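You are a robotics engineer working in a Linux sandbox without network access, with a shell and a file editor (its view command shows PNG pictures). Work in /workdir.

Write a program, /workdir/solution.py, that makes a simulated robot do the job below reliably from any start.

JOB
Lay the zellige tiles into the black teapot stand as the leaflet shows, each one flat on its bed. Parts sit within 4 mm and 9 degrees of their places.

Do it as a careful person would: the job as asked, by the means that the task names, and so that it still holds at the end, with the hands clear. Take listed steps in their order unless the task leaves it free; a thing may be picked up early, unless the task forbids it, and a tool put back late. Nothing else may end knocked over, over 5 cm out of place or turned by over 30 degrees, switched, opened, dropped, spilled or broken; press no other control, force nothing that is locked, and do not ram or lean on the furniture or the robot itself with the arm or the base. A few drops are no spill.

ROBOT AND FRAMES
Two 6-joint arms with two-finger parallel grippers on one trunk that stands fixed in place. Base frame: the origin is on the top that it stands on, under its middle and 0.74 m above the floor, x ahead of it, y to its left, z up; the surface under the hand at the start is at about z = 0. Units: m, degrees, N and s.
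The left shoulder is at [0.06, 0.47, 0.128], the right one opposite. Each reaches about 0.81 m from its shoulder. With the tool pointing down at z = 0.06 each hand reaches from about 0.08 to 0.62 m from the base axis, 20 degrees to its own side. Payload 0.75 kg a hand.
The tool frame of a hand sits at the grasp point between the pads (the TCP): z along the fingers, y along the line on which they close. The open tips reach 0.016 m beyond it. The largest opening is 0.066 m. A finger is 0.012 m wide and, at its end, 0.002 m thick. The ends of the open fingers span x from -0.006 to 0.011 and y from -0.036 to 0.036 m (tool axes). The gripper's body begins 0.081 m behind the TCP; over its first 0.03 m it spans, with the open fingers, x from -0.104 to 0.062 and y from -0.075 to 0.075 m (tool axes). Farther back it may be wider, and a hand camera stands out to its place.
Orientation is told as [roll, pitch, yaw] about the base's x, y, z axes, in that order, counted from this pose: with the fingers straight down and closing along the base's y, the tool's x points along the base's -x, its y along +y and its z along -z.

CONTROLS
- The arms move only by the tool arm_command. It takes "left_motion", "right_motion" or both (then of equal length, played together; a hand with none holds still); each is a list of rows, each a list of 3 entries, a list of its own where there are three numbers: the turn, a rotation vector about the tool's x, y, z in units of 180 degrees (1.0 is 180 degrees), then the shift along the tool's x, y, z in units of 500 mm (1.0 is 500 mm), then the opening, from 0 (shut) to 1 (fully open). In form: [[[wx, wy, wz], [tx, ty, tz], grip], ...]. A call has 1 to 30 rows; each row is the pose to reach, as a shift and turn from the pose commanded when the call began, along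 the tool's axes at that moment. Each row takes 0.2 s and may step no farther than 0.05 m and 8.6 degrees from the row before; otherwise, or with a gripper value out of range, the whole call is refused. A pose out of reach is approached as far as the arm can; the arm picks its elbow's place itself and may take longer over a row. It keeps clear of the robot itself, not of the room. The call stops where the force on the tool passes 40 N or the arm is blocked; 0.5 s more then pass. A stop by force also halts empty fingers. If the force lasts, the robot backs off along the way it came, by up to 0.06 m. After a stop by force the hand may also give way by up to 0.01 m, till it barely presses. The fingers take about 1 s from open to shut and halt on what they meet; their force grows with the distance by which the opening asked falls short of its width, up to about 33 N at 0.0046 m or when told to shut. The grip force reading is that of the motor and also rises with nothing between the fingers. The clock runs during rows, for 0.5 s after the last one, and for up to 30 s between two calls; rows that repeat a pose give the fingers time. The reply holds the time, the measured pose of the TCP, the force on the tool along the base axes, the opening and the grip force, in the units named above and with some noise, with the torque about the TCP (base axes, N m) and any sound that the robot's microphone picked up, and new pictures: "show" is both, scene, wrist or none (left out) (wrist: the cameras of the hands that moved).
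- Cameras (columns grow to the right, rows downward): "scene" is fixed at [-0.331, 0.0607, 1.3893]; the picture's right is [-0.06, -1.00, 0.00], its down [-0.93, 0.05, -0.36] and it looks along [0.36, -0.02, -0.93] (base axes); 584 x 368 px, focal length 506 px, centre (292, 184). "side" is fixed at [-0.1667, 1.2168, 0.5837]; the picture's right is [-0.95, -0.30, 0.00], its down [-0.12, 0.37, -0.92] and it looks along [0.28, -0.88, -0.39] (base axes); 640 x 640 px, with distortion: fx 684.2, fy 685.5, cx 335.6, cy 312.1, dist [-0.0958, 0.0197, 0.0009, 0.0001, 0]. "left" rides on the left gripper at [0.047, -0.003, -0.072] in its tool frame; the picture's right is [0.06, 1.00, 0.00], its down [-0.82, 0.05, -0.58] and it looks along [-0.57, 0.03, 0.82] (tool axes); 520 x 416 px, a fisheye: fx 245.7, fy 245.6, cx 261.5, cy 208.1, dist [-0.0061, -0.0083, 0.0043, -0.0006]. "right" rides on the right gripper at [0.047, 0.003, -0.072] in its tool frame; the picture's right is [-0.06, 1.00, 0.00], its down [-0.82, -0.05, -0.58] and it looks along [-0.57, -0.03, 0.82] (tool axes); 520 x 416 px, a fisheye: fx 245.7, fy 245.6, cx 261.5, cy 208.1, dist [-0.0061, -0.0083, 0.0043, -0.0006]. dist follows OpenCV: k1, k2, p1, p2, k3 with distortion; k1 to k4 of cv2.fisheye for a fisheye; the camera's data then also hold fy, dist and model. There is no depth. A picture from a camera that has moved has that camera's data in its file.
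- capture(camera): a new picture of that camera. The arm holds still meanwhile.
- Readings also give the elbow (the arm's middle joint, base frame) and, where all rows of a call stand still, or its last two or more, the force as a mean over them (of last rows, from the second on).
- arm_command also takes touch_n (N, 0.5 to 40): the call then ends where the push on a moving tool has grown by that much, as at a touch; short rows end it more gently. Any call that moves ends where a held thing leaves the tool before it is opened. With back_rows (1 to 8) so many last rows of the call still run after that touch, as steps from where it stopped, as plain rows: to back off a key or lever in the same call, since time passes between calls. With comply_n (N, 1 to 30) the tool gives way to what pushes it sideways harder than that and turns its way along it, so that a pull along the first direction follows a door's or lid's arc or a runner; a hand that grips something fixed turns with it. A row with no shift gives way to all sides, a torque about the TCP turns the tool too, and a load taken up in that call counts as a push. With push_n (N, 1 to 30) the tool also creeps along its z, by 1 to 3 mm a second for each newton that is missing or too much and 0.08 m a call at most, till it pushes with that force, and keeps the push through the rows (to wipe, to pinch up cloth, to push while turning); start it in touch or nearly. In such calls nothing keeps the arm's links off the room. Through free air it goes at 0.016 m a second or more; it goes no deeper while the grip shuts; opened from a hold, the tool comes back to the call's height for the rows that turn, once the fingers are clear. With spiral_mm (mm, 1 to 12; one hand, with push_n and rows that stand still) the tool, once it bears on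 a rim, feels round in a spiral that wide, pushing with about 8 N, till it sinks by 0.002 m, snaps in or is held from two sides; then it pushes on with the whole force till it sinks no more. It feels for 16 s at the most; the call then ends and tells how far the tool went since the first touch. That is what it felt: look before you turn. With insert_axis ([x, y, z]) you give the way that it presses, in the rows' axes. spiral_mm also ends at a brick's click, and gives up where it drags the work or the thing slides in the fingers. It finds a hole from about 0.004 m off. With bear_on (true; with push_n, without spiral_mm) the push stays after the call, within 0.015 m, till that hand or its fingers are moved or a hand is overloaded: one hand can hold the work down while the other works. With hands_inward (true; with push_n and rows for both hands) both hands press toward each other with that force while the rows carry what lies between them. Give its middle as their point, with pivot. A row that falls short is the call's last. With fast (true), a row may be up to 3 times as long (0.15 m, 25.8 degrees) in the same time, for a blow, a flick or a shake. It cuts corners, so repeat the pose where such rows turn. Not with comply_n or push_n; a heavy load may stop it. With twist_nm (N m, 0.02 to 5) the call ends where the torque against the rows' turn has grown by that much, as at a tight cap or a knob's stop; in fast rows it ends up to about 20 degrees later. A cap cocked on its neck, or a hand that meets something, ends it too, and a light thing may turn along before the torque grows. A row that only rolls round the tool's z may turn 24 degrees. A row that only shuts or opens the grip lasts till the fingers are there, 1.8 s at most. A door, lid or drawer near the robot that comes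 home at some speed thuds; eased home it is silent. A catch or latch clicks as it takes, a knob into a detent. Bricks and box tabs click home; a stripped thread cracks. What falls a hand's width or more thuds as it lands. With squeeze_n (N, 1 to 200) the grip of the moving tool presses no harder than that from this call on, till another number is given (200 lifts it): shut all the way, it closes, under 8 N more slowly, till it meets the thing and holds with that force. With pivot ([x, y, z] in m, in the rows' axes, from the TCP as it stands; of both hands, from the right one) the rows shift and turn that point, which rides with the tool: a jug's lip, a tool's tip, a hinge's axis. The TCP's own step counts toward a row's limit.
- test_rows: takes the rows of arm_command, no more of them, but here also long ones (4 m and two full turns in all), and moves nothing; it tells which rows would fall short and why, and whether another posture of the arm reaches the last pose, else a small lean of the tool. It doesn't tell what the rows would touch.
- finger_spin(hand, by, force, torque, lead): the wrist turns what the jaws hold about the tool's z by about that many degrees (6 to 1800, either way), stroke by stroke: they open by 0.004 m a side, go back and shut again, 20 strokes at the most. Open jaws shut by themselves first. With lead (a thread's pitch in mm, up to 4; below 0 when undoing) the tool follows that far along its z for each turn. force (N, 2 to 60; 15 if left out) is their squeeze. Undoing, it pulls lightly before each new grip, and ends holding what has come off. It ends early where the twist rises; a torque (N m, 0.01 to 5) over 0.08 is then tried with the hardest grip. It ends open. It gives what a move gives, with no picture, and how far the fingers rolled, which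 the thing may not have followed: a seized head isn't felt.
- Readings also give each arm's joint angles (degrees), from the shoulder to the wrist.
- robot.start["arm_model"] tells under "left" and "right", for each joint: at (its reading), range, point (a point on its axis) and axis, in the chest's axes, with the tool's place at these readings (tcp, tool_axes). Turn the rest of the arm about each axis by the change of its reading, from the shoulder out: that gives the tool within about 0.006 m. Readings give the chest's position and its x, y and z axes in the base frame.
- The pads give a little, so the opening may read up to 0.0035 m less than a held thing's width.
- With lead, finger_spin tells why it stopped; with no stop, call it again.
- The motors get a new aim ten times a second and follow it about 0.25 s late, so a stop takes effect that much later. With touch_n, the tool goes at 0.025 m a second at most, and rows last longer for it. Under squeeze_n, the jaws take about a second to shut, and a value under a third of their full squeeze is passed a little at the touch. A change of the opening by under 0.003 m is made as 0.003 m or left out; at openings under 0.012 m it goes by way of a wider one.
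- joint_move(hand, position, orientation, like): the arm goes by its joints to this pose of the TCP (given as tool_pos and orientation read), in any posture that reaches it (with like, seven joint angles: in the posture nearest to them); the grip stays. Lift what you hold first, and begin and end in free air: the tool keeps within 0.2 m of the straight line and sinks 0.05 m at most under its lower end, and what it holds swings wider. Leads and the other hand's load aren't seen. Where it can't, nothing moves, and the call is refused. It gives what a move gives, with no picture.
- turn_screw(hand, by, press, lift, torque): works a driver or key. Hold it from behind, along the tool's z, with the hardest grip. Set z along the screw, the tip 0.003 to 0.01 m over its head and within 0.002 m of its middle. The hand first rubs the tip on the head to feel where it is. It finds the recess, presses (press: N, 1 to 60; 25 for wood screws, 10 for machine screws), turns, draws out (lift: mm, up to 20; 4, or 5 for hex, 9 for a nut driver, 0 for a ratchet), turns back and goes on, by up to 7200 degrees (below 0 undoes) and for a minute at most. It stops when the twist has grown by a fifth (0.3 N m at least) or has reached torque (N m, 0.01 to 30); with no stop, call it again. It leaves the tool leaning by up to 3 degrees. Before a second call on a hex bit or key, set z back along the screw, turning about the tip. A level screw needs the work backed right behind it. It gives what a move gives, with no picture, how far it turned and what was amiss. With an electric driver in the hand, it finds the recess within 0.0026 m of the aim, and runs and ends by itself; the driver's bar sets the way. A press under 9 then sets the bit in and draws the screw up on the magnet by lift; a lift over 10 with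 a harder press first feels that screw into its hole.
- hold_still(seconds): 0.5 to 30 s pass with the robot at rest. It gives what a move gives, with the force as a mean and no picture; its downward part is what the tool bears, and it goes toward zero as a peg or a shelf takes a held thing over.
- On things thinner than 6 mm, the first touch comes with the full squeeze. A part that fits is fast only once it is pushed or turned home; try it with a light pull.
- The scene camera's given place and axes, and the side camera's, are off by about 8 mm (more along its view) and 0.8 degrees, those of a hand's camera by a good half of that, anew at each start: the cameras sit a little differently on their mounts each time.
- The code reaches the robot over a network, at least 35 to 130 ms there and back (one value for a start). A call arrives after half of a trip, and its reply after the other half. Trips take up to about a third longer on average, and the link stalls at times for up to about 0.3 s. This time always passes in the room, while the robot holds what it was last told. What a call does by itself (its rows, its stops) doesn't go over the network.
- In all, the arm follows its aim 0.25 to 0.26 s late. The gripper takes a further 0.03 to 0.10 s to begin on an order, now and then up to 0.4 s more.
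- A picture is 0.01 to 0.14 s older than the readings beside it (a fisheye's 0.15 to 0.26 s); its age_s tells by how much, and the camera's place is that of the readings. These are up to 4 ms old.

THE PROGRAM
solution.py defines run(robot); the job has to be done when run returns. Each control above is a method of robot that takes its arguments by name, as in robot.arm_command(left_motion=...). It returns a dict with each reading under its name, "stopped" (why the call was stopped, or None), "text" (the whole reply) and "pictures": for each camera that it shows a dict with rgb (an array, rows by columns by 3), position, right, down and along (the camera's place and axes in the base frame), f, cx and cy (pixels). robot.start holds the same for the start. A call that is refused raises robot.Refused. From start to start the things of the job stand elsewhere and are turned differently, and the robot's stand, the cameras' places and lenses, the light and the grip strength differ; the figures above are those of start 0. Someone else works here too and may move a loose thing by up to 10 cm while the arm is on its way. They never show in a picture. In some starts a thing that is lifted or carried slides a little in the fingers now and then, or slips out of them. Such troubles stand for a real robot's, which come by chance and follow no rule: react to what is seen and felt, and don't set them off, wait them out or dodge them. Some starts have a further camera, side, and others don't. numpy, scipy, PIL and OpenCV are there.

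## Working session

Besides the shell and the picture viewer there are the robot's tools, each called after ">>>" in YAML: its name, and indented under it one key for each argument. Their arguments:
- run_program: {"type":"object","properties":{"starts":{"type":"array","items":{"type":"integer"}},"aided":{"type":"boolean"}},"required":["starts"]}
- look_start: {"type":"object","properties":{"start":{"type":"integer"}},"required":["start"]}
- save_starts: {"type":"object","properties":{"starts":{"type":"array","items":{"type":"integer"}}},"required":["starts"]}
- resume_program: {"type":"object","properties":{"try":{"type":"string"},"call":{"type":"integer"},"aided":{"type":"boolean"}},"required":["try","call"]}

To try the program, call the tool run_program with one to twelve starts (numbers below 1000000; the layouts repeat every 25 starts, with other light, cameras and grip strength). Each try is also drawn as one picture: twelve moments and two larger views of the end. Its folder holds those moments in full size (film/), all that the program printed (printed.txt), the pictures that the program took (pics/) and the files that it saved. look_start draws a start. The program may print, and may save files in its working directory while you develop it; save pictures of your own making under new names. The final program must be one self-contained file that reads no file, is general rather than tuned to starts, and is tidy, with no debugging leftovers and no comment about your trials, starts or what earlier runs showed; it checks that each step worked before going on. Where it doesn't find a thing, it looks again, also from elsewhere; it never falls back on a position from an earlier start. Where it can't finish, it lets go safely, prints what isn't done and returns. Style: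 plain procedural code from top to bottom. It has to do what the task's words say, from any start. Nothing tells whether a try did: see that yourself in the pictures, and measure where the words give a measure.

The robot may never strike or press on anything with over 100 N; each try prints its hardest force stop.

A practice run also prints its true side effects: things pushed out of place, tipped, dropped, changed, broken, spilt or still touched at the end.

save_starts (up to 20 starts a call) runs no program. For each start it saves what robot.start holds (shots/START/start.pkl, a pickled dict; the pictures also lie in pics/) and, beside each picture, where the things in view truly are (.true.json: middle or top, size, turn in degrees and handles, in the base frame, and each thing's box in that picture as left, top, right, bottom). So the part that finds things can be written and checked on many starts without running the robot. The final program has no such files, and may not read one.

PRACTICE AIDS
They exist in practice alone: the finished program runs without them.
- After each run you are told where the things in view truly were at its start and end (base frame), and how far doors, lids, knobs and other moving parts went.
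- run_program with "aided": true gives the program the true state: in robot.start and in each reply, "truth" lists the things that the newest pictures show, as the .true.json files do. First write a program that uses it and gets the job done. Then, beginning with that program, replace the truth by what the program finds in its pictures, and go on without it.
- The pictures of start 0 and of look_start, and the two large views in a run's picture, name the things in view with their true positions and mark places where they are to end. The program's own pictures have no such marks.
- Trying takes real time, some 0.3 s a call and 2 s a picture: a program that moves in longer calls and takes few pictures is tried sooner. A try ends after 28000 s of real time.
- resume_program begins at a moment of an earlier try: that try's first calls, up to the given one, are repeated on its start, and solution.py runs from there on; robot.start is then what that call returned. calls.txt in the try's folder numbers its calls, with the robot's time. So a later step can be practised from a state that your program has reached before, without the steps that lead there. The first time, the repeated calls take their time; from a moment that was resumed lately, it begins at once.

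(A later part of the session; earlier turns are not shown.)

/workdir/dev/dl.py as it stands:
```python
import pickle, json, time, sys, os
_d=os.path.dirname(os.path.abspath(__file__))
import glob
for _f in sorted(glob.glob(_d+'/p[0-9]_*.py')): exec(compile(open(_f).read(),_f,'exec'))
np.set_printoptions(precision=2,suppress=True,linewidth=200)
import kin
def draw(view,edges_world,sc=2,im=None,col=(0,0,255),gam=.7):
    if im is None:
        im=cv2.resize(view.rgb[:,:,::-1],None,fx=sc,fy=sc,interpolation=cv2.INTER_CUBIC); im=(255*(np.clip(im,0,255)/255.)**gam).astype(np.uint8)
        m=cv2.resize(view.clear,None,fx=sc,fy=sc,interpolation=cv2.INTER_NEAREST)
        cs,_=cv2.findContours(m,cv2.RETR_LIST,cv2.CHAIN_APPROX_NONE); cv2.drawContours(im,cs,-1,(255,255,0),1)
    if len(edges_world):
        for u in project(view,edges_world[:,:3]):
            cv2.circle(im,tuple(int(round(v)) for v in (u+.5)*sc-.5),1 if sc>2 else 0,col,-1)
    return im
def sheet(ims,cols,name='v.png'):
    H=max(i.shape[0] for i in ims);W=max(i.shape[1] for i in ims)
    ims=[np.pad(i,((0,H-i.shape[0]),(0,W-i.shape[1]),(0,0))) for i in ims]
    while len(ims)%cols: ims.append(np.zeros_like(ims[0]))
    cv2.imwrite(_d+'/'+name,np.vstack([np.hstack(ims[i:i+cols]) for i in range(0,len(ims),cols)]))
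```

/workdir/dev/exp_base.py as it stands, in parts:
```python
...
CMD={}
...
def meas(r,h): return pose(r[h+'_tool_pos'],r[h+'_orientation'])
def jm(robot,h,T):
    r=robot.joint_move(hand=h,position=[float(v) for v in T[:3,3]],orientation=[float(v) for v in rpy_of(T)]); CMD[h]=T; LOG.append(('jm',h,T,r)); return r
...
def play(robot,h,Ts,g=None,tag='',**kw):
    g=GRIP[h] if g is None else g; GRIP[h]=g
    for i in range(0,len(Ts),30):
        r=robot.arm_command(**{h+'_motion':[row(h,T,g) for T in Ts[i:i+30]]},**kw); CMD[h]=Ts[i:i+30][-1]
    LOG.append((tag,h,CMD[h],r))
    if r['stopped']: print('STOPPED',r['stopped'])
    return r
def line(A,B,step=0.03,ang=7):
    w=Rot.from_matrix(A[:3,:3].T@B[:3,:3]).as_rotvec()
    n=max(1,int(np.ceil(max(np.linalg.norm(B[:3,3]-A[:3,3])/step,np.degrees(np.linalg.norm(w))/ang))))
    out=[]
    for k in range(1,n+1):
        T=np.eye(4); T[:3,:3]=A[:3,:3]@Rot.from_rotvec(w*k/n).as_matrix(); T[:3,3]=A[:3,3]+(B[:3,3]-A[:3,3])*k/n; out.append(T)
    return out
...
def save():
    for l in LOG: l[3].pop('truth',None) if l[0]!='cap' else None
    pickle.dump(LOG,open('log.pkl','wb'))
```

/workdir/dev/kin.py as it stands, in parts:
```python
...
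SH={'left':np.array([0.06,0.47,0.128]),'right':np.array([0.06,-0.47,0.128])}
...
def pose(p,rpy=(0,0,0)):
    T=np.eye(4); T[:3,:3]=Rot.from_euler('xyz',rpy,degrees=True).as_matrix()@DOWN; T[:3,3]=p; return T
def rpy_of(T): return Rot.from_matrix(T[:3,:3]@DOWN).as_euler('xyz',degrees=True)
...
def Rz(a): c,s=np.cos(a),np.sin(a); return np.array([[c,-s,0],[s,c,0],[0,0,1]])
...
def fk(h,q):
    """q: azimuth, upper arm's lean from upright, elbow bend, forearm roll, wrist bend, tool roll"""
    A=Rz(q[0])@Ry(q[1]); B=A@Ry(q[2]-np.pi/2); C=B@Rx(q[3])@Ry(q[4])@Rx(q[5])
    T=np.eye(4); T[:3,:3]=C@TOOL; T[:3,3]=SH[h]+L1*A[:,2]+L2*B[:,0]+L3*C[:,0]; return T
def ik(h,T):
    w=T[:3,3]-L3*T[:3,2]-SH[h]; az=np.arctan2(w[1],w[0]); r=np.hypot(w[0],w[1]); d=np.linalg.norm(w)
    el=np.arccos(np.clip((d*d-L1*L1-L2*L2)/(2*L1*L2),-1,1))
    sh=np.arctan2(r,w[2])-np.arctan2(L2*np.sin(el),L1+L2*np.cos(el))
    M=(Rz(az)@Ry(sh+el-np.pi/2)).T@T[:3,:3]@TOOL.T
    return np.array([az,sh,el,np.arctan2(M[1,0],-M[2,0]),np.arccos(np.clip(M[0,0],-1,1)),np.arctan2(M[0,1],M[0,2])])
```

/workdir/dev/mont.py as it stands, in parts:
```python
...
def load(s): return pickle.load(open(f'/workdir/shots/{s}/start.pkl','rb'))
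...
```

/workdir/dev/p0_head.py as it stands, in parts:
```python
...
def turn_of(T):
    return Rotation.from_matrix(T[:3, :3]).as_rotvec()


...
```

```bash
cd /workdir; python -c "import mujoco" ; cat > dev/e4.py <<'EOF'
def run(robot):
    rng=np.random.default_rng(1)
    for h,P in (('right',[0.30,-0.02,0.09]),('left',[0.30,0.15,0.09])):
        r=jm(robot,h,pose(P)); r=play(robot,h,[CMD[h]]*2)
        q0=ik(h,meas(r,h)); mid=np.radians([0,1.1,0.6,0,0,0]); amp=np.radians([0.9,1.6,1.1,0.8,0.8,1.0])
        for k in range(330):
            q=ik(h,meas(r,h))
            u=rng.uniform(-1,1,6)
            far=np.abs(q-q0)>np.radians([1.5,1.0,1.5,1.5,1.5,2]); u[far]=np.abs(u[far])*np.sign(q0-q)[far]
            if k<110: on=np.arange(6)==k%6
            elif k<220: on=rng.random(6)<0.6
            else: on=np.array([0,1,0,0,0,0])|(rng.random(6)<0.3)
            n=1 if k<220 else 3
            qc=ik(h,CMD[h]); qn=q-mid+u*amp*on
            r=play(robot,h,[fk(h,qc+(qn-qc)*(i+1)/n) for i in range(n)],tag='id%d'%(k//110))
        jm(robot,h,pose([0.33,0.4*np.sign(SH[h][1]),0.22]))
    save()
EOF
cat dev/kin.py dev/exp_base.py dev/e4.py > solution.py
```

```text
(no output)
```

>>> run_program:
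  starts: [3,4]

```text
start 3: the program ran to its end; ended at 605 s after 666 calls; force stops 0; side effects: none; picture: runs/008_start3/film.png
truly, at the start (base frame, m): teapot stand middle [0.33, 0.022, 0.013], turned -159.0 degrees; star tile middle [0.134, -0.244, 0.008], turned -1.0 degrees; petal tile middle [0.097, 0.136, 0.008], turned 89.0 degrees; diamond tile middle [0.395, 0.253, 0.008], turned 109.0 degrees; diamond tile middle [0.369, 0.421, 0.008], turned -130.0 degrees; petal tile middle [0.457, 0.256, 0.008], turned -156.0 degrees; diamond tile middle [0.443, -0.306, 0.008], turned 67.0 degrees; diamond tile middle [0.152, -0.083, 0.008], turned -15.0 degrees; diamond tile middle [0.231, 0.22, 0.008], turned 94.0 degrees; petal tile middle [0.186, -0.165, 0.008], turned -176.0 degrees; diamond tile middle [0.374, 0.495, 0.008], turned -122.0 degrees; petal tile middle [0.265, 0.35, 0.008], turned 81.0 degrees; diamond tile middle [0.446, -0.149, 0.008], turned 19.0 degrees; diamond tile middle [0.403, -0.475, 0.008], turned 144.0 degrees; petal tile middle [0.52, -0.206, 0.008], turned 40.0 degrees; petal tile middle [0.219, -0.286, 0.008], turned 36.0 degrees
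truly, at the end (base frame, m): teapot stand middle [0.33, 0.022, 0.013], turned -159.0 degrees; star tile middle [0.134, -0.244, 0.008], turned -1.0 degrees; petal tile middle [0.097, 0.136, 0.008], turned 89.0 degrees; diamond tile middle [0.395, 0.253, 0.008], turned 109.0 degrees; diamond tile middle [0.369, 0.421, 0.008], turned -130.0 degrees; petal tile middle [0.457, 0.256, 0.008], turned -156.0 degrees; diamond tile middle [0.443, -0.306, 0.008], turned 67.0 degrees; diamond tile middle [0.152, -0.083, 0.008], turned -15.0 degrees; diamond tile middle [0.231, 0.22, 0.008], turned 94.0 degrees; petal tile middle [0.186, -0.165, 0.008], turned -176.0 degrees; diamond tile middle [0.374, 0.495, 0.008], turned -122.0 degrees; petal tile middle [0.265, 0.35, 0.008], turned 81.0 degrees; diamond tile middle [0.446, -0.149, 0.008], turned 19.0 degrees; diamond tile middle [0.403, -0.475, 0.008], turned 144.0 degrees; petal tile middle [0.52, -0.206, 0.008], turned 40.0 degrees; petal tile middle [0.219, -0.286, 0.008], turned 36.0 degrees

start 4: the program ran to its end; ended at 608 s after 666 calls; force stops 0; side effects: none; picture: runs/008_start4/film.png
truly, at the start (base frame, m): teapot stand middle [0.285, 0.1, 0.013], turned -90.0 degrees; star tile middle [0.137, -0.053, 0.008], turned 5.0 degrees; petal tile middle [0.267, 0.279, 0.008], turned 21.0 degrees; diamond tile middle [0.373, 0.578, 0.008], turned 118.0 degrees; diamond tile middle [0.553, 0.501, 0.008], turned 53.0 degrees; petal tile middle [0.057, 0.131, 0.008], turned 104.0 degrees; diamond tile middle [0.336, -0.303, 0.008], turned 67.0 degrees; diamond tile middle [0.45, -0.266, 0.008], turned -85.0 degrees; diamond tile middle [0.375, 0.256, 0.008], turned -140.0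 degrees; petal tile middle [0.458, -0.175, 0.008], turned 44.0 degrees; diamond tile middle [0.168, 0.378, 0.008], turned -169.0 degrees; petal tile middle [0.215, 0.605, 0.008], turned 150.0 degrees; diamond tile middle [0.366, -0.158, 0.008], turned 52.0 degrees; diamond tile middle [0.061, -0.123, 0.008], turned 94.0 degrees; petal tile middle [0.282, -0.21, 0.008], turned -147.0 degrees; petal tile middle [0.235, -0.124, 0.008], turned -41.0 degrees
truly, at the end (base frame, m): teapot stand middle [0.285, 0.1, 0.013], turned -90.0 degrees; star tile middle [0.137, -0.053, 0.008], turned 5.0 degrees; petal tile middle [0.267, 0.279, 0.008], turned 21.0 degrees; diamond tile middle [0.373, 0.578, 0.008], turned 118.0 degrees; diamond tile middle [0.553, 0.501, 0.008], turned 53.0 degrees; petal tile middle [0.057, 0.131, 0.008], turned 104.0 degrees; diamond tile middle [0.336, -0.303, 0.008], turned 67.0 degrees; diamond tile middle [0.45, -0.266, 0.008], turned -85.0 degrees; diamond tile middle [0.375, 0.256, 0.008], turned -140.0 degrees; petal tile middle [0.458, -0.175, 0.008], turned 44.0 degrees; diamond tile middle [0.168, 0.378, 0.008], turned -169.0 degrees; petal tile middle [0.215, 0.605, 0.008], turned 150.0 degrees; diamond tile middle [0.366, -0.158, 0.008], turned 52.0 degrees; diamond tile middle [0.061, -0.123, 0.008], turned 94.0 degrees; petal tile middle [0.282, -0.21, 0.008], turned -147.0 degrees; petal tile middle [0.235, -0.124, 0.008], turned -41.0 degrees
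```

```bash
cd /workdir/dev; cat >> dl.py <<'EOF'
def scatter(xs,ys,xr,yr,title='',cs=None,W=330,H=330,grid=(.5,.5)):
    im=np.full((H,W,3),255,np.uint8); X=lambda x:int((x-xr[0])/(xr[1]-xr[0])*W); Y=lambda y:int(H-(y-yr[0])/(yr[1]-yr[0])*H)
    for g in np.arange(np.ceil(xr[0]/grid[0])*grid[0],xr[1],grid[0]): cv2.line(im,(X(g),0),(X(g),H),(120,)*3 if abs(g)<1e-6 else (225,)*3)
    for g in np.arange(np.ceil(yr[0]/grid[1])*grid[1],yr[1],grid[1]): cv2.line(im,(0,Y(g)),(W,Y(g)),(120,)*3 if abs(g)<1e-6 else (225,)*3)
    pal=[(200,0,0),(0,0,220),(0,150,0),(0,160,200),(160,0,160)]
    for i,(x,y) in enumerate(zip(xs,ys)): cv2.circle(im,(X(x),Y(y)),2,pal[0 if cs is None else int(cs[i])%5],-1)
    cv2.putText(im,title,(3,14),0,.5,(0,0,0),1); cv2.rectangle(im,(0,0),(W-1,H-1),0); return im
EOF
cat > an5.py <<'EOF'
from dl import *
ims=[]
for s in (3,4):
  L=pickle.load(open(f'../runs/008_start{s}/log.pkl','rb'))
  for h in ('right','left'):
    R=[(tag,kin.ik(h,T)/DEG,kin.ik(h,kin.pose(r[h+'_tool_pos'],r[h+'_orientation']))/DEG) for tag,hh,T,r in L if hh==h and tag!='jm']
    qc=np.array([x[1] for x in R]); qr=np.array([x[2] for x in R]); tg=np.array([int(x[0][-1]) for x in R[1:]])
    mid=np.array([0,1.1,.6,0,0,0])
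    u=qc[1:]+mid-qr[:-1]; d=qr[1:]-qr[:-1]
    for j in range(6): ims.append(scatter(u[:,j],d[:,j],(-1.6,1.6),(-1.6,1.6),f'{s}{h} j{j}',tg))
sheet(ims,6)
EOF
python an5.py
```

```text
(no output)
```

View /workdir/dev/v.png

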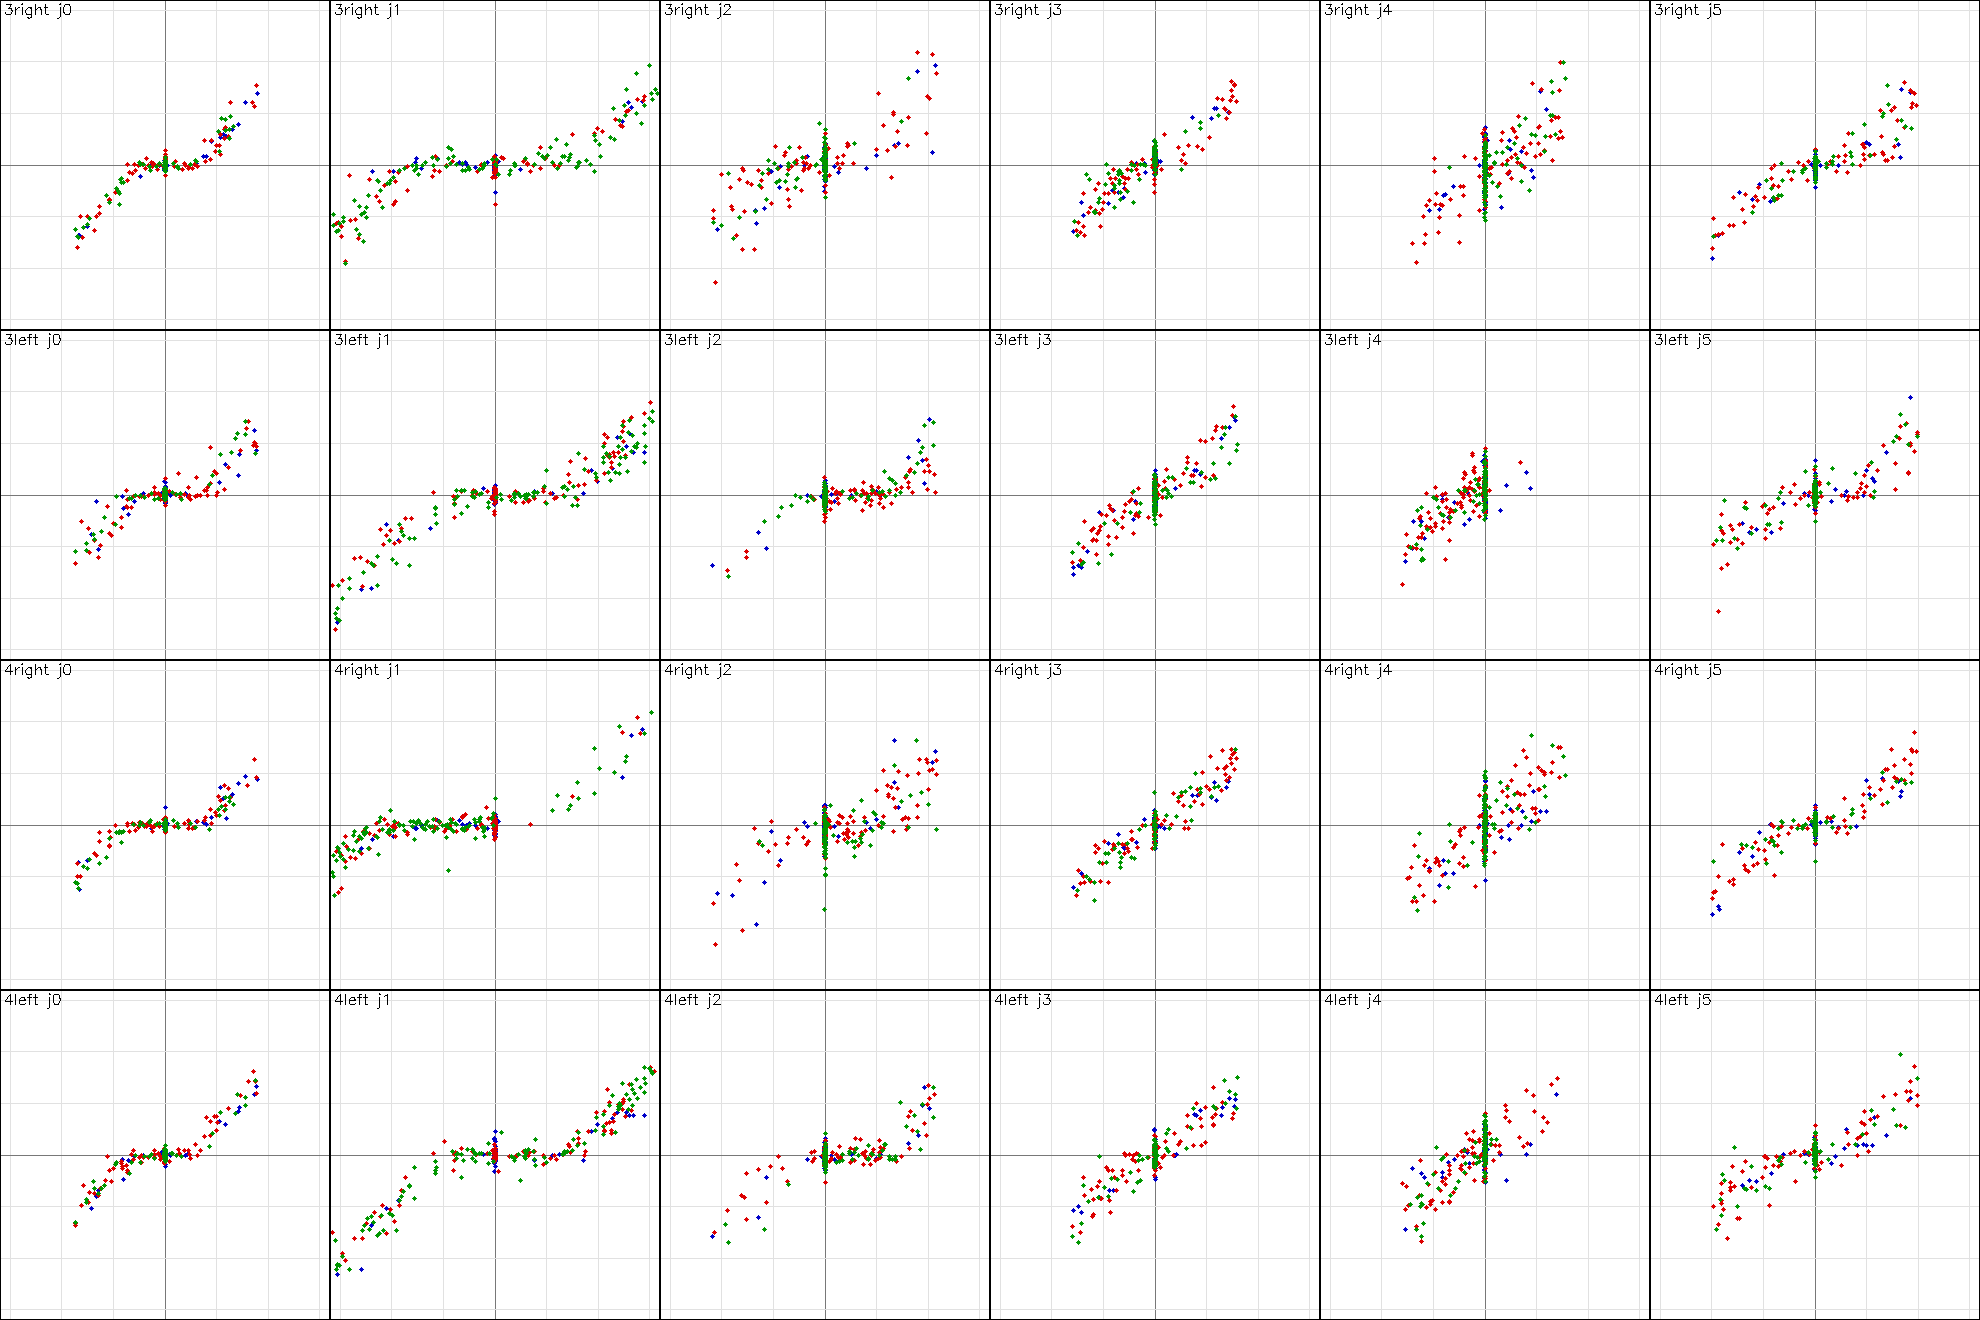

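```bash
cd /workdir/dev; cat > an6.py <<'EOF'
from dl import *
ims=[]
for s in (3,4):
  L=pickle.load(open(f'../runs/008_start{s}/log.pkl','rb'))
  for h in ('right','left'):
    R=[(tag,kin.ik(h,T)/DEG,kin.ik(h,kin.pose(r[h+'_tool_pos'],r[h+'_orientation']))/DEG,r[h+'_joint angles']) for tag,hh,T,r in L if hh==h and tag!='jm']
    qc=np.array([x[1] for x in R]); qr=np.array([x[2] for x in R]); tg=np.array([int(x[0][-1]) for x in R[1:]]); ja=np.array([x[3] for x in R])
    print(np.std(ja[:,[0,1,3,4,5,6]]-qr,0),np.std(ja[:,[0,1,3,4,5,6]]+qr,0))
    mid=np.array([0,1.1,.6,0,0,0])
    u=qc[1:]+mid-qr[:-1]; d=qr[1:]-qr[:-1]; dc=qc[1:]-qc[:-1]; e=qr[1:]-qc[1:]
    m=np.abs(u[:,4])<.01
    ims.append(scatter(d[m,1],d[m,4],(-1,1),(-1,1),f'{s}{h} d4 vs d1',tg[m]))
    ims.append(scatter(d[m,2],d[m,4],(-1,1),(-1,1),f'{s}{h} d4 vs d2',tg[m]))
    ims.append(scatter(dc[m,1],d[m,4],(-3,3),(-1,1),f'{s}{h} d4 vs dc1',tg[m]))
    ims.append(scatter(dc[m,4],d[m,4],(-1,1),(-1,1),f'{s}{h} d4 vs dc4',tg[m]))
    ims.append(scatter(qr[1:,4]-qr[0,4],e[:,4],(-2,2),(-1,1),f'{s}{h} e4 vs q4',tg))
    ims.append(scatter(qr[1:,3]-qr[0,3],e[:,3],(-2,2),(-1,1),f'{s}{h} e3 vs q3',tg))
    if s==3 and h=='right':
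        for k in range(30): print(u[k],d[k])
sheet(ims,6)
EOF
python an6.py
```

```text
[0.03 0.04 0.07 0.04 0.06 0.04] [1.57 1.29 2.34 1.37 2.76 2.01]
[ 0.02  0.   -0.    0.    0.    0.  ] [-0.    0.01 -0.02  0.04  0.15 -0.01]
[ 0.   -0.29  0.   -0.   -0.    0.  ] [ 0.01  0.03 -0.13  0.01 -0.12  0.  ]
[ 0.    0.   -0.43 -0.   -0.    0.  ] [-0.02 -0.04 -0.02  0.05 -0.04 -0.03]
[ 0.    0.    0.   -0.35 -0.    0.  ] [ 0.03 -0.01 -0.09 -0.27 -0.03  0.09]
[ 0.   -0.    0.   -0.   -0.54 -0.  ] [-0.02  0.08 -0.13 -0.08 -0.44 -0.01]
[ 0.    0.   -0.    0.    0.    0.83] [ 0.02 -0.    0.   -0.05 -0.13  0.73]
[-0.83 -0.    0.   -0.   -0.    0.  ] [-0.68 -0.07  0.08  0.04  0.12  0.01]
[ 0.   -0.77 -0.   -0.    0.    0.  ] [-0.06  0.03 -0.14  0.04  0.25 -0.07]
[ 0.  -0.   0.4  0.  -0.   0. ] [ 0.01  0.02 -0.03  0.09 -0.16 -0.01]
[ 0.    0.    0.    0.58 -0.    0.  ] [-0.01 -0.07  0.14  0.55 -0.02 -0.02]
[ 0.   -0.    0.    0.    0.54 -0.  ] [ 0.03  0.06 -0.15  0.13  0.71  0.01]
[ 0.    0.   -0.   -0.    0.   -0.04] [ 0.   -0.   -0.01 -0.    0.02  0.  ]
[ 0.71  0.   -0.   -0.    0.    0.  ] [ 0.39 -0.01 -0.11  0.04  0.25 -0.01]
[ 0.    1.23 -0.    0.    0.    0.  ] [ 0.05  0.42 -0.03 -0.05 -0.3   0.05]
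[ 0.    0.    0.72 -0.    0.    0.  ] [-0.04 -0.    0.2   0.04  0.16 -0.05]
[ 0.    0.   -0.   -0.79  0.    0.  ] [ 0.04  0.01  0.17 -0.64  0.17  0.06]
[ 0.   -0.    0.    0.    0.25  0.  ] [-0.02  0.   -0.02  0.04  0.15 -0.03]
[ 0.   -0.    0.   -0.   -0.   -0.61] [-0.02  0.01 -0.05  0.03  0.18 -0.33]
[ 0.89  0.   -0.   -0.    0.    0.  ] [ 0.69 -0.08  0.15 -0.04  0.03  0.1 ]
[ 0.   -1.19  0.   -0.   -0.    0.  ] [ 0.06 -0.06 -0.07  0.23  0.13 -0.09]
[0.  0.  0.5 0.  0.  0. ] [-0.   -0.27  0.09 -0.04  0.04  0.01]
[ 0.   0.   0.  -0.3 -0.   0. ] [-0.01 -0.04  0.13 -0.23  0.13  0.03]
[ 0.   -0.   -0.    0.    0.16  0.  ] [ 0.02 -0.06  0.11 -0.04 -0.41  0.03]
[ 0.   -0.    0.   -0.   -0.   -0.73] [ 0.02  0.07 -0.11 -0.05  0.13 -0.27]
[ 0.01  0.   -0.   -0.    0.    0.  ] [-0.01 -0.02  0.03 -0.   -0.01 -0.01]
[ 0.   -0.31  0.    0.    0.    0.  ] [-0.03  0.   -0.01  0.09 -0.17 -0.04]
[ 0.   -0.   -0.59 -0.   -0.   -0.  ] [-0.03 -0.03 -0.42  0.01  0.22 -0.03]
[ 0.    0.   -0.   -0.31  0.    0.  ] [ 0.01  0.03 -0.01 -0.32 -0.07 -0.03]
[ 0.   -0.    0.    0.    0.23  0.  ] [ 0.02 -0.05  0.08 -0.09 -0.08  0.04]
[-0.   -0.    0.   -0.   -0.   -0.43] [-0.04  0.01 -0.03  0.08  0.05 -0.35]
[0.92 0.04 0.05 1.86 0.05 1.96] [0.03 1.48 1.39 0.04 1.91 0.05]
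[0.03 0.04 0.07 0.04 0.06 0.05] [1.45 1.02 3.64 1.78 2.33 3.05]
[1.08 0.04 0.05 1.37 0.05 1.51] [0.03 1.55 1.43 0.04 1.74 0.05]
```

View /workdir/dev/v.png

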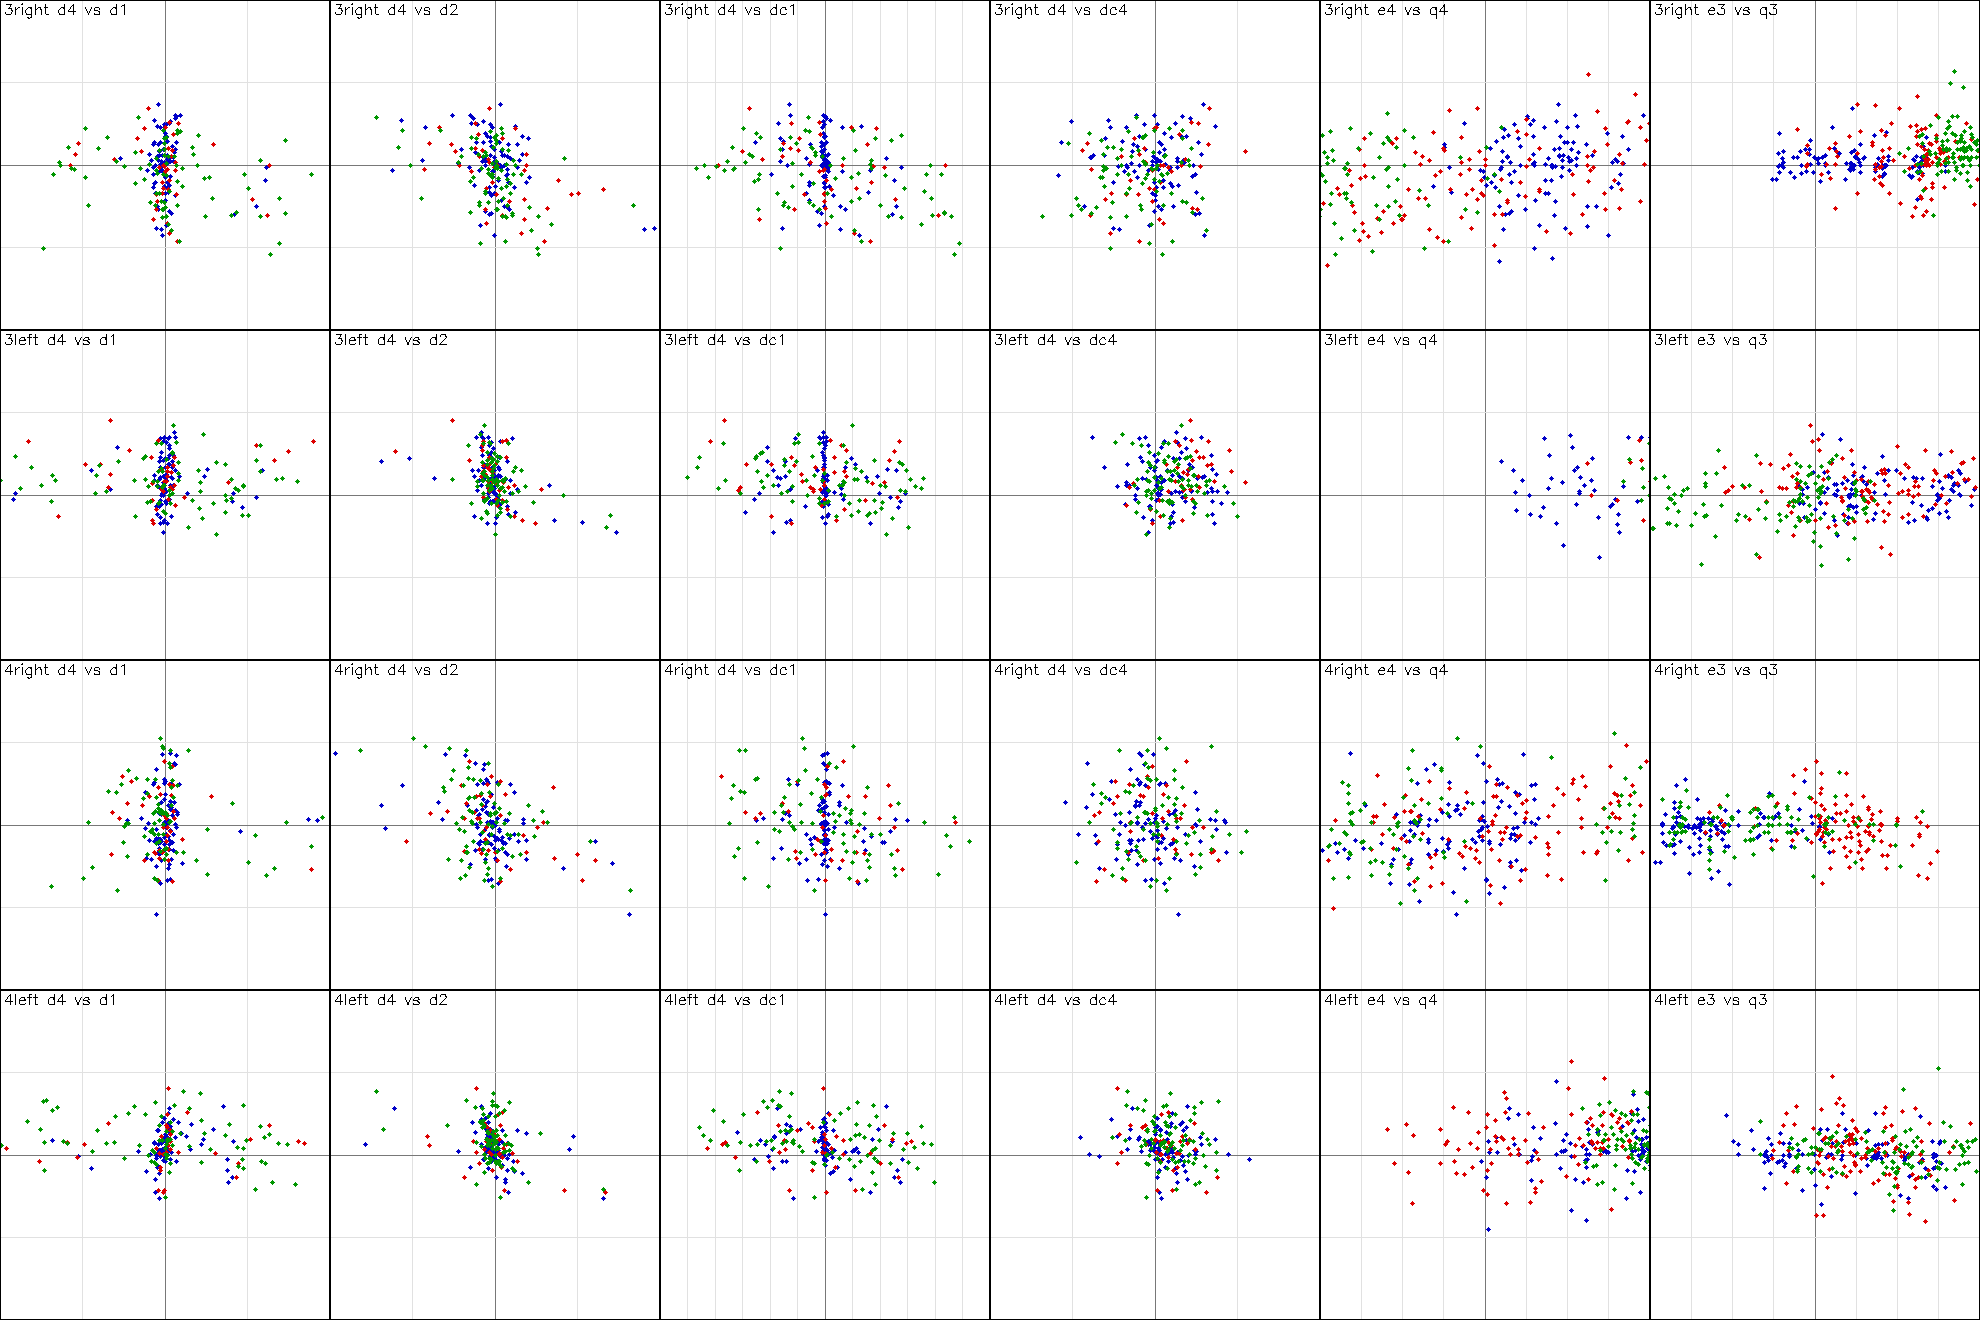

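```bash
cd /workdir/dev; cat > an4.py <<'EOF'
from dl import *
L=pickle.load(open('../runs/007_start3/log.pkl','rb'))
h='right'; q0=kin.ik(h,L[0][2]); az=q0[0]; B=kin.Rz(az)
for tag,_,T,r in L[7:52]+L[62:]:
    R=kin.pose(r[h+'_tool_pos'],r[h+'_orientation']); 
    print(tag[:3],'cmd',(T[:3,3]-L[0][2][:3,3])@B*1000,np.array(kin.rpy_of(T)),'err',(R[:3,3]-T[:3,3])@B*1000,turn_of(R@inv(T))@B/DEG)
EOF
python an4.py; sed -n 1,14p ../runs/007_start3/calls.txt
```

```text
sam cmd [-0.  0. -0.] [0. 0. 0.] err [-1.31 -0.53 -5.2 ] [-0.11  0.98  0.3 ]
sam cmd [-0.  0. -0.] [0. 0. 0.] err [-1.31 -0.53 -5.4 ] [-0.16  1.06  0.3 ]
sta cmd [-0.49  0.7  -0.81] [-0.13  0.14 -0.01] err [-0.82 -1.24 -5.09] [-0.17  0.8   0.31]
sta cmd [-0.97  1.4  -1.61] [-0.25  0.28 -0.02] err [-1.02 -1.76 -6.09] [-0.19  0.76  0.13]
sta cmd [-1.47  2.1  -2.41] [-0.38  0.42 -0.04] err [-0.41 -1.47 -5.49] [0.06 0.64 0.14]
sta cmd [-1.96  2.8  -3.21] [-0.5   0.56 -0.05] err [-0.69 -2.04 -5.19] [0.04 0.6  0.15]
sta cmd [-2.45  3.5  -4.  ] [-0.63  0.71 -0.06] err [-0.72 -1.65 -5.  ] [-0.12  0.59  0.17]
sta cmd [-2.95  4.2  -4.8 ] [-0.76  0.85 -0.07] err [-1.88 -2.28 -6.8 ] [-0.12  0.9   0.19]
sta cmd [-3.45  4.9  -5.59] [-0.89  0.99 -0.09] err [-1.53 -2.13 -5.91] [-0.17  0.72  0.2 ]
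sta cmd [-3.95  5.59 -6.38] [-1.02  1.12 -0.1 ] err [-1.05 -1.8  -5.32] [0.03 0.69 0.11]
sta cmd [-4.46  6.29 -7.17] [-1.14  1.26 -0.12] err [-1.04 -2.44 -4.73] [0.01 0.65 0.13]
sta cmd [-4.97  6.98 -7.95] [-1.27  1.4  -0.13] err [-0.69 -2.07 -3.95] [-0.05  0.47  0.24]
sta cmd [-5.48  7.68 -8.74] [-1.4   1.54 -0.14] err [-0.95 -2.63 -4.56] [-0.06  0.42  0.16]
sta cmd [-5.99  8.37 -9.52] [-1.53  1.68 -0.16] err [-2.76 -2.13 -6.78] [-0.23  1.22  0.3 ]
sta cmd [ -6.5    9.06 -10.3 ] [-1.66  1.82 -0.18] err [-2.69 -2.85 -6.4 ] [-0.24  1.18  0.32]
sta cmd [ -7.02   9.75 -11.07] [-1.79  1.96 -0.19] err [-1.43 -3.22 -6.13] [-0.33  0.86  0.22]
sta cmd [ -7.54  10.44 -11.85] [-1.92  2.09 -0.21] err [-1.55 -2.43 -5.65] [-0.07  0.74 -0.06]
sta cmd [ -8.06  11.12 -12.62] [-2.05  2.23 -0.23] err [-1.03 -3.12 -4.98] [-0.09  0.7  -0.05]
sta cmd [ -8.58  11.81 -13.39] [-2.18  2.37 -0.24] err [-1.34 -3.37 -6.21] [-0.19  0.6  -0.13]
sta cmd [ -9.11  12.5  -14.16] [-2.31  2.5  -0.26] err [-1.   -3.35 -5.74] [ 0.06  0.48 -0.22]
sta cmd [ -9.63  13.18 -14.93] [-2.45  2.64 -0.28] err [-0.67 -3.1  -5.07] [-0.04  0.39 -0.2 ]
sta cmd [-10.16  13.86 -15.69] [-2.58  2.77 -0.3 ] err [-2.74 -3.11 -7.21] [-0.1   1.23 -0.14]
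sta cmd [-10.7   14.55 -16.45] [-2.71  2.91 -0.32] err [-2.58 -2.16 -6.65] [-0.16  1.05 -0.13]
sta cmd [-11.23  15.23 -17.21] [-2.84  3.05 -0.34] err [-1.36 -2.43 -5.99] [-0.16  0.78 -0.12]
sta cmd [-11.77  15.91 -17.97] [-2.98  3.18 -0.35] err [-1.25 -1.98 -5.53] [ 0.02  0.61 -0.21]
sta cmd [-12.31  16.59 -18.72] [-3.11  3.31 -0.37] err [-1.04 -2.5  -5.38] [ 0.    0.57 -0.2 ]
sta cmd [-12.85  17.27 -19.48] [-3.24  3.45 -0.4 ] err [-1.55 -2.17 -5.22] [-0.06  0.61 -0.17]
sta cmd [-13.39  17.94 -20.23] [-3.38  3.58 -0.42] err [-0.92 -2.8  -4.57] [-0.19  0.37 -0.16]
sta cmd [-13.94  18.62 -20.97] [-3.51  3.72 -0.44] err [-2.09 -1.93 -6.03] [ 0.17  0.88 -0.22]
sta cmd [-14.48  19.29 -21.72] [-3.65  3.85 -0.46] err [-1.59 -2.52 -5.38] [ 0.21  0.75 -0.2 ]
sta cmd [-15.03  19.97 -22.46] [-3.78  3.98 -0.48] err [-1.59 -3.05 -5.34] [ 0.15  0.79 -0.17]
sta cmd [-15.58  20.64 -23.21] [-3.92  4.11 -0.5 ] err [-1.27 -2.93 -4.99] [ 0.05  0.69 -0.15]
sta cmd [-16.14  21.31 -23.94] [-4.06  4.25 -0.53] err [-0.94 -2.23 -5.06] [-0.05  0.6  -0.13]
sta cmd [-16.69  21.98 -24.68] [-4.19  4.38 -0.55] err [-0.8  -2.79 -4.72] [-0.1   0.41 -0.12]
sta cmd [-17.25  22.65 -25.42] [-4.33  4.51 -0.57] err [-1.16 -2.49 -4.88] [-0.15  0.45 -0.09]
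sta cmd [-17.81  23.32 -26.15] [-4.47  4.64 -0.6 ] err [-1.4  -2.58 -4.95] [ 0.01  0.5  -0.07]
sta cmd [-18.37  23.99 -26.88] [-4.6   4.77 -0.62] err [-1.17 -2.87 -4.62] [ 0.05  0.37 -0.16]
sta cmd [-18.94  24.65 -27.61] [-4.74  4.9  -0.64] err [-3.25 -3.57 -6.59] [-0.09  1.16 -0.06]
sta cmd [-19.5   25.32 -28.33] [-4.88  5.03 -0.67] err [-2.73 -4.15 -5.97] [-0.04  1.03 -0.05]
sta cmd [-20.07  25.98 -29.06] [-5.02  5.16 -0.69] err [-2.01 -4.49 -5.44] [-0.13  0.71 -0.04]
sta cmd [-20.64  26.64 -29.78] [-5.16  5.29 -0.72] err [-1.61 -3.87 -4.92] [ 0.14  0.58 -0.14]
sta cmd [-21.22  27.31 -30.5 ] [-5.3   5.42 -0.75] err [-1.38 -4.15 -4.6 ] [ 0.05  0.49 -0.02]
sam cmd [-21.22  27.31 -30.5 ] [-5.3   5.42 -0.75] err [-1.63 -3.13 -4.7 ] [ 0.09  0.62 -0.11]
sam cmd [-21.22  27.31 -30.5 ] [-5.3   5.42 -0.75] err [-1.76 -3.1  -4.8 ] [ 0.09  0.62 -0.11]
sam cmd [-21.22  27.31 -30.5 ] [-5.3   5.42 -0.75] err [-1.81 -3.01 -5.  ] [ 0.09  0.62 -0.11]
bac cmd [-0.  0. -0.] [ 0.  0. -0.] err [ 0.67 -1.35 -4.5 ] [-0.07  0.31  0.4 ]
sta cmd [-0.49  0.7  -0.81] [-0.13  0.14 -0.01] err [-0.33 -1.88 -5.79] [-0.1   0.49  0.31]
sta cmd [-0.97  1.4  -1.61] [-0.25  0.28 -0.02] err [-0.79 -2.55 -5.09] [-0.18  0.53  0.23]
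sta cmd [-1.47  2.1  -2.41] [-0.38  0.42 -0.04] err [-0.68 -2.2  -4.89] [0.11 0.55 0.24]
sta cmd [-1.96  2.8  -3.21] [-0.5   0.56 -0.05] err [-0.89 -3.08 -5.39] [-0.06  0.77  0.26]
sta cmd [-2.45  3.5  -4.  ] [-0.63  0.71 -0.06] err [-1.19 -2.62 -4.8 ] [-0.08  0.73  0.27]
sta cmd [-2.95  4.2  -4.8 ] [-0.76  0.85 -0.07] err [-1.41 -3.28 -5.4 ] [-0.1   0.68  0.28]
sta cmd [-3.45  4.9  -5.59] [-0.89  0.99 -0.09] err [-0.93 -2.95 -4.81] [0.06 0.52 0.2 ]
sta cmd [-3.95  5.59 -6.38] [-1.02  1.12 -0.1 ] err [-1.48 -3.44 -4.92] [0.08 0.61 0.21]
sta cmd [-4.46  6.29 -7.17] [-1.14  1.26 -0.12] err [-1.13 -3.07 -4.53] [-0.03  0.51  0.23]
sta cmd [-4.97  6.98 -7.95] [-1.27  1.4  -0.13] err [-1.16 -3.85 -4.75] [-0.05  0.47  0.24]
sta cmd [-5.48  7.68 -8.74] [-1.4   1.54 -0.14] err [-1.15 -3.09 -4.36] [-0.11  0.51  0.26]
sta cmd [-5.99  8.37 -9.52] [-1.53  1.68 -0.16] err [-3.1  -3.14 -7.38] [-0.05  1.32  0.3 ]
sta cmd [ -6.5    9.06 -10.3 ] [-1.66  1.82 -0.18] err [-1.67 -3.41 -6.7 ] [-0.04  0.83  0.3 ]
sta cmd [ -7.02   9.75 -11.07] [-1.79  1.96 -0.19] err [-1.94 -3.75 -7.43] [-0.11  0.87  0.32]
sta cmd [ -7.54  10.44 -11.85] [-1.92  2.09 -0.21] err [-2.92 -3.46 -6.85] [0.08 1.06 0.35]
sta cmd [ -8.06  11.12 -12.62] [-2.05  2.23 -0.23] err [-2.   -4.03 -6.18] [0.08 0.8  0.35]
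sta cmd [ -8.58  11.81 -13.39] [-2.18  2.37 -0.24] err [-2.29 -3.34 -5.51] [0.01 0.84 0.38]
sta cmd [ -9.11  12.5  -14.16] [-2.31  2.5  -0.26] err [-1.87 -3.05 -5.14] [-0.04  0.65  0.39]
sta cmd [ -9.63  13.18 -14.93] [-2.45  2.64 -0.28] err [-1.26 -3.68 -4.57] [-0.09  0.47  0.4 ]
sta cmd [-10.16  13.86 -15.69] [-2.58  2.77 -0.3 ] err [-1.05 -4.21 -4.21] [-0.19  0.38 -0.08]
sta cmd [-10.7   14.55 -16.45] [-2.71  2.91 -0.32] err [-1.94 -3.06 -5.15] [ 0.13  0.75 -0.15]
sta cmd [-11.23  15.23 -17.21] [-2.84  3.05 -0.34] err [-1.75 -3.94 -4.99] [-0.02  0.74 -0.13]
sta cmd [-11.77  15.91 -17.97] [-2.98  3.18 -0.35] err [-2.02 -3.24 -5.53] [-0.12  0.65  0.09]
sta cmd [-12.31  16.59 -18.72] [-3.11  3.31 -0.37] err [-2.16 -3.16 -5.58] [-0.1   0.74  0.02]
sta cmd [-12.85  17.27 -19.48] [-3.24  3.45 -0.4 ] err [-2.09 -2.84 -4.72] [0.03 0.66 0.03]
sta cmd [-13.39  17.94 -20.23] [-3.38  3.58 -0.42] err [-1.99 -3.54 -5.87] [0.02 0.61 0.05]
sta cmd [-13.94  18.62 -20.97] [-3.51  3.72 -0.44] err [-3.13 -3.12 -6.03] [-0.06  0.87 -0.01]
sta cmd [-14.48  19.29 -21.72] [-3.65  3.85 -0.46] err [-2.29 -3.51 -5.68] [-0.06  0.6  -0.  ]
sta cmd [-15.03  19.97 -22.46] [-3.78  3.98 -0.48] err [-2.42 -3.42 -6.14] [0.11 0.65 0.02]
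sta cmd [-15.58  20.64 -23.21] [-3.92  4.11 -0.5 ] err [-2.45 -4.08 -5.89] [ 0.08  0.83 -0.05]
sta cmd [-16.14  21.31 -23.94] [-4.06  4.25 -0.53] err [-2.01 -3.78 -5.16] [0.04 0.65 0.07]
sta cmd [-16.69  21.98 -24.68] [-4.19  4.38 -0.55] err [-1.95 -3.   -4.72] [-0.06  0.55  0.09]
sta cmd [-17.25  22.65 -25.42] [-4.33  4.51 -0.57] err [-1.42 -3.22 -3.98] [-0.1   0.37  0.  ]
sta cmd [-17.81  23.32 -26.15] [-4.47  4.64 -0.6 ] err [-3.09 -3.46 -6.15] [-0.16  1.21  0.09]
sta cmd [-18.37  23.99 -26.88] [-4.6   4.77 -0.62] err [-1.99 -3.46 -5.52] [-0.06  0.77  0.08]
sta cmd [-18.94  24.65 -27.61] [-4.74  4.9  -0.64] err [-1.56 -4.09 -4.89] [-0.1   0.58  0.09]
sta cmd [-19.5   25.32 -28.33] [-4.88  5.03 -0.67] err [-1.89 -3.42 -4.57] [-0.21  0.71  0.13]
sta cmd [-20.07  25.98 -29.06] [-5.02  5.16 -0.69] err [-1.6  -3.21 -4.24] [0.06 0.58 0.04]
sta cmd [-20.64  26.64 -29.78] [-5.16  5.29 -0.72] err [-1.3  -3.8  -3.82] [0.05 0.54 0.06]
sta cmd [-21.22  27.31 -30.5 ] [-5.3   5.42 -0.75] err [-2.49 -4.22 -5.3 ] [-0.05  0.66  0.1 ]
1 1.1 s joint_move
2 1.9 s arm_command
3 2.6 s arm_command
4 3.4 s arm_command
5 4.2 s arm_command
6 4.9 s arm_command
7 5.7 s arm_command
8 6.5 s arm_command
9 7.3 s arm_command
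10 8.0 s arm_command
11 8.8 s arm_command
12 9.7 s arm_command
13 10.4 s arm_command
14 11.2 s arm_command
```

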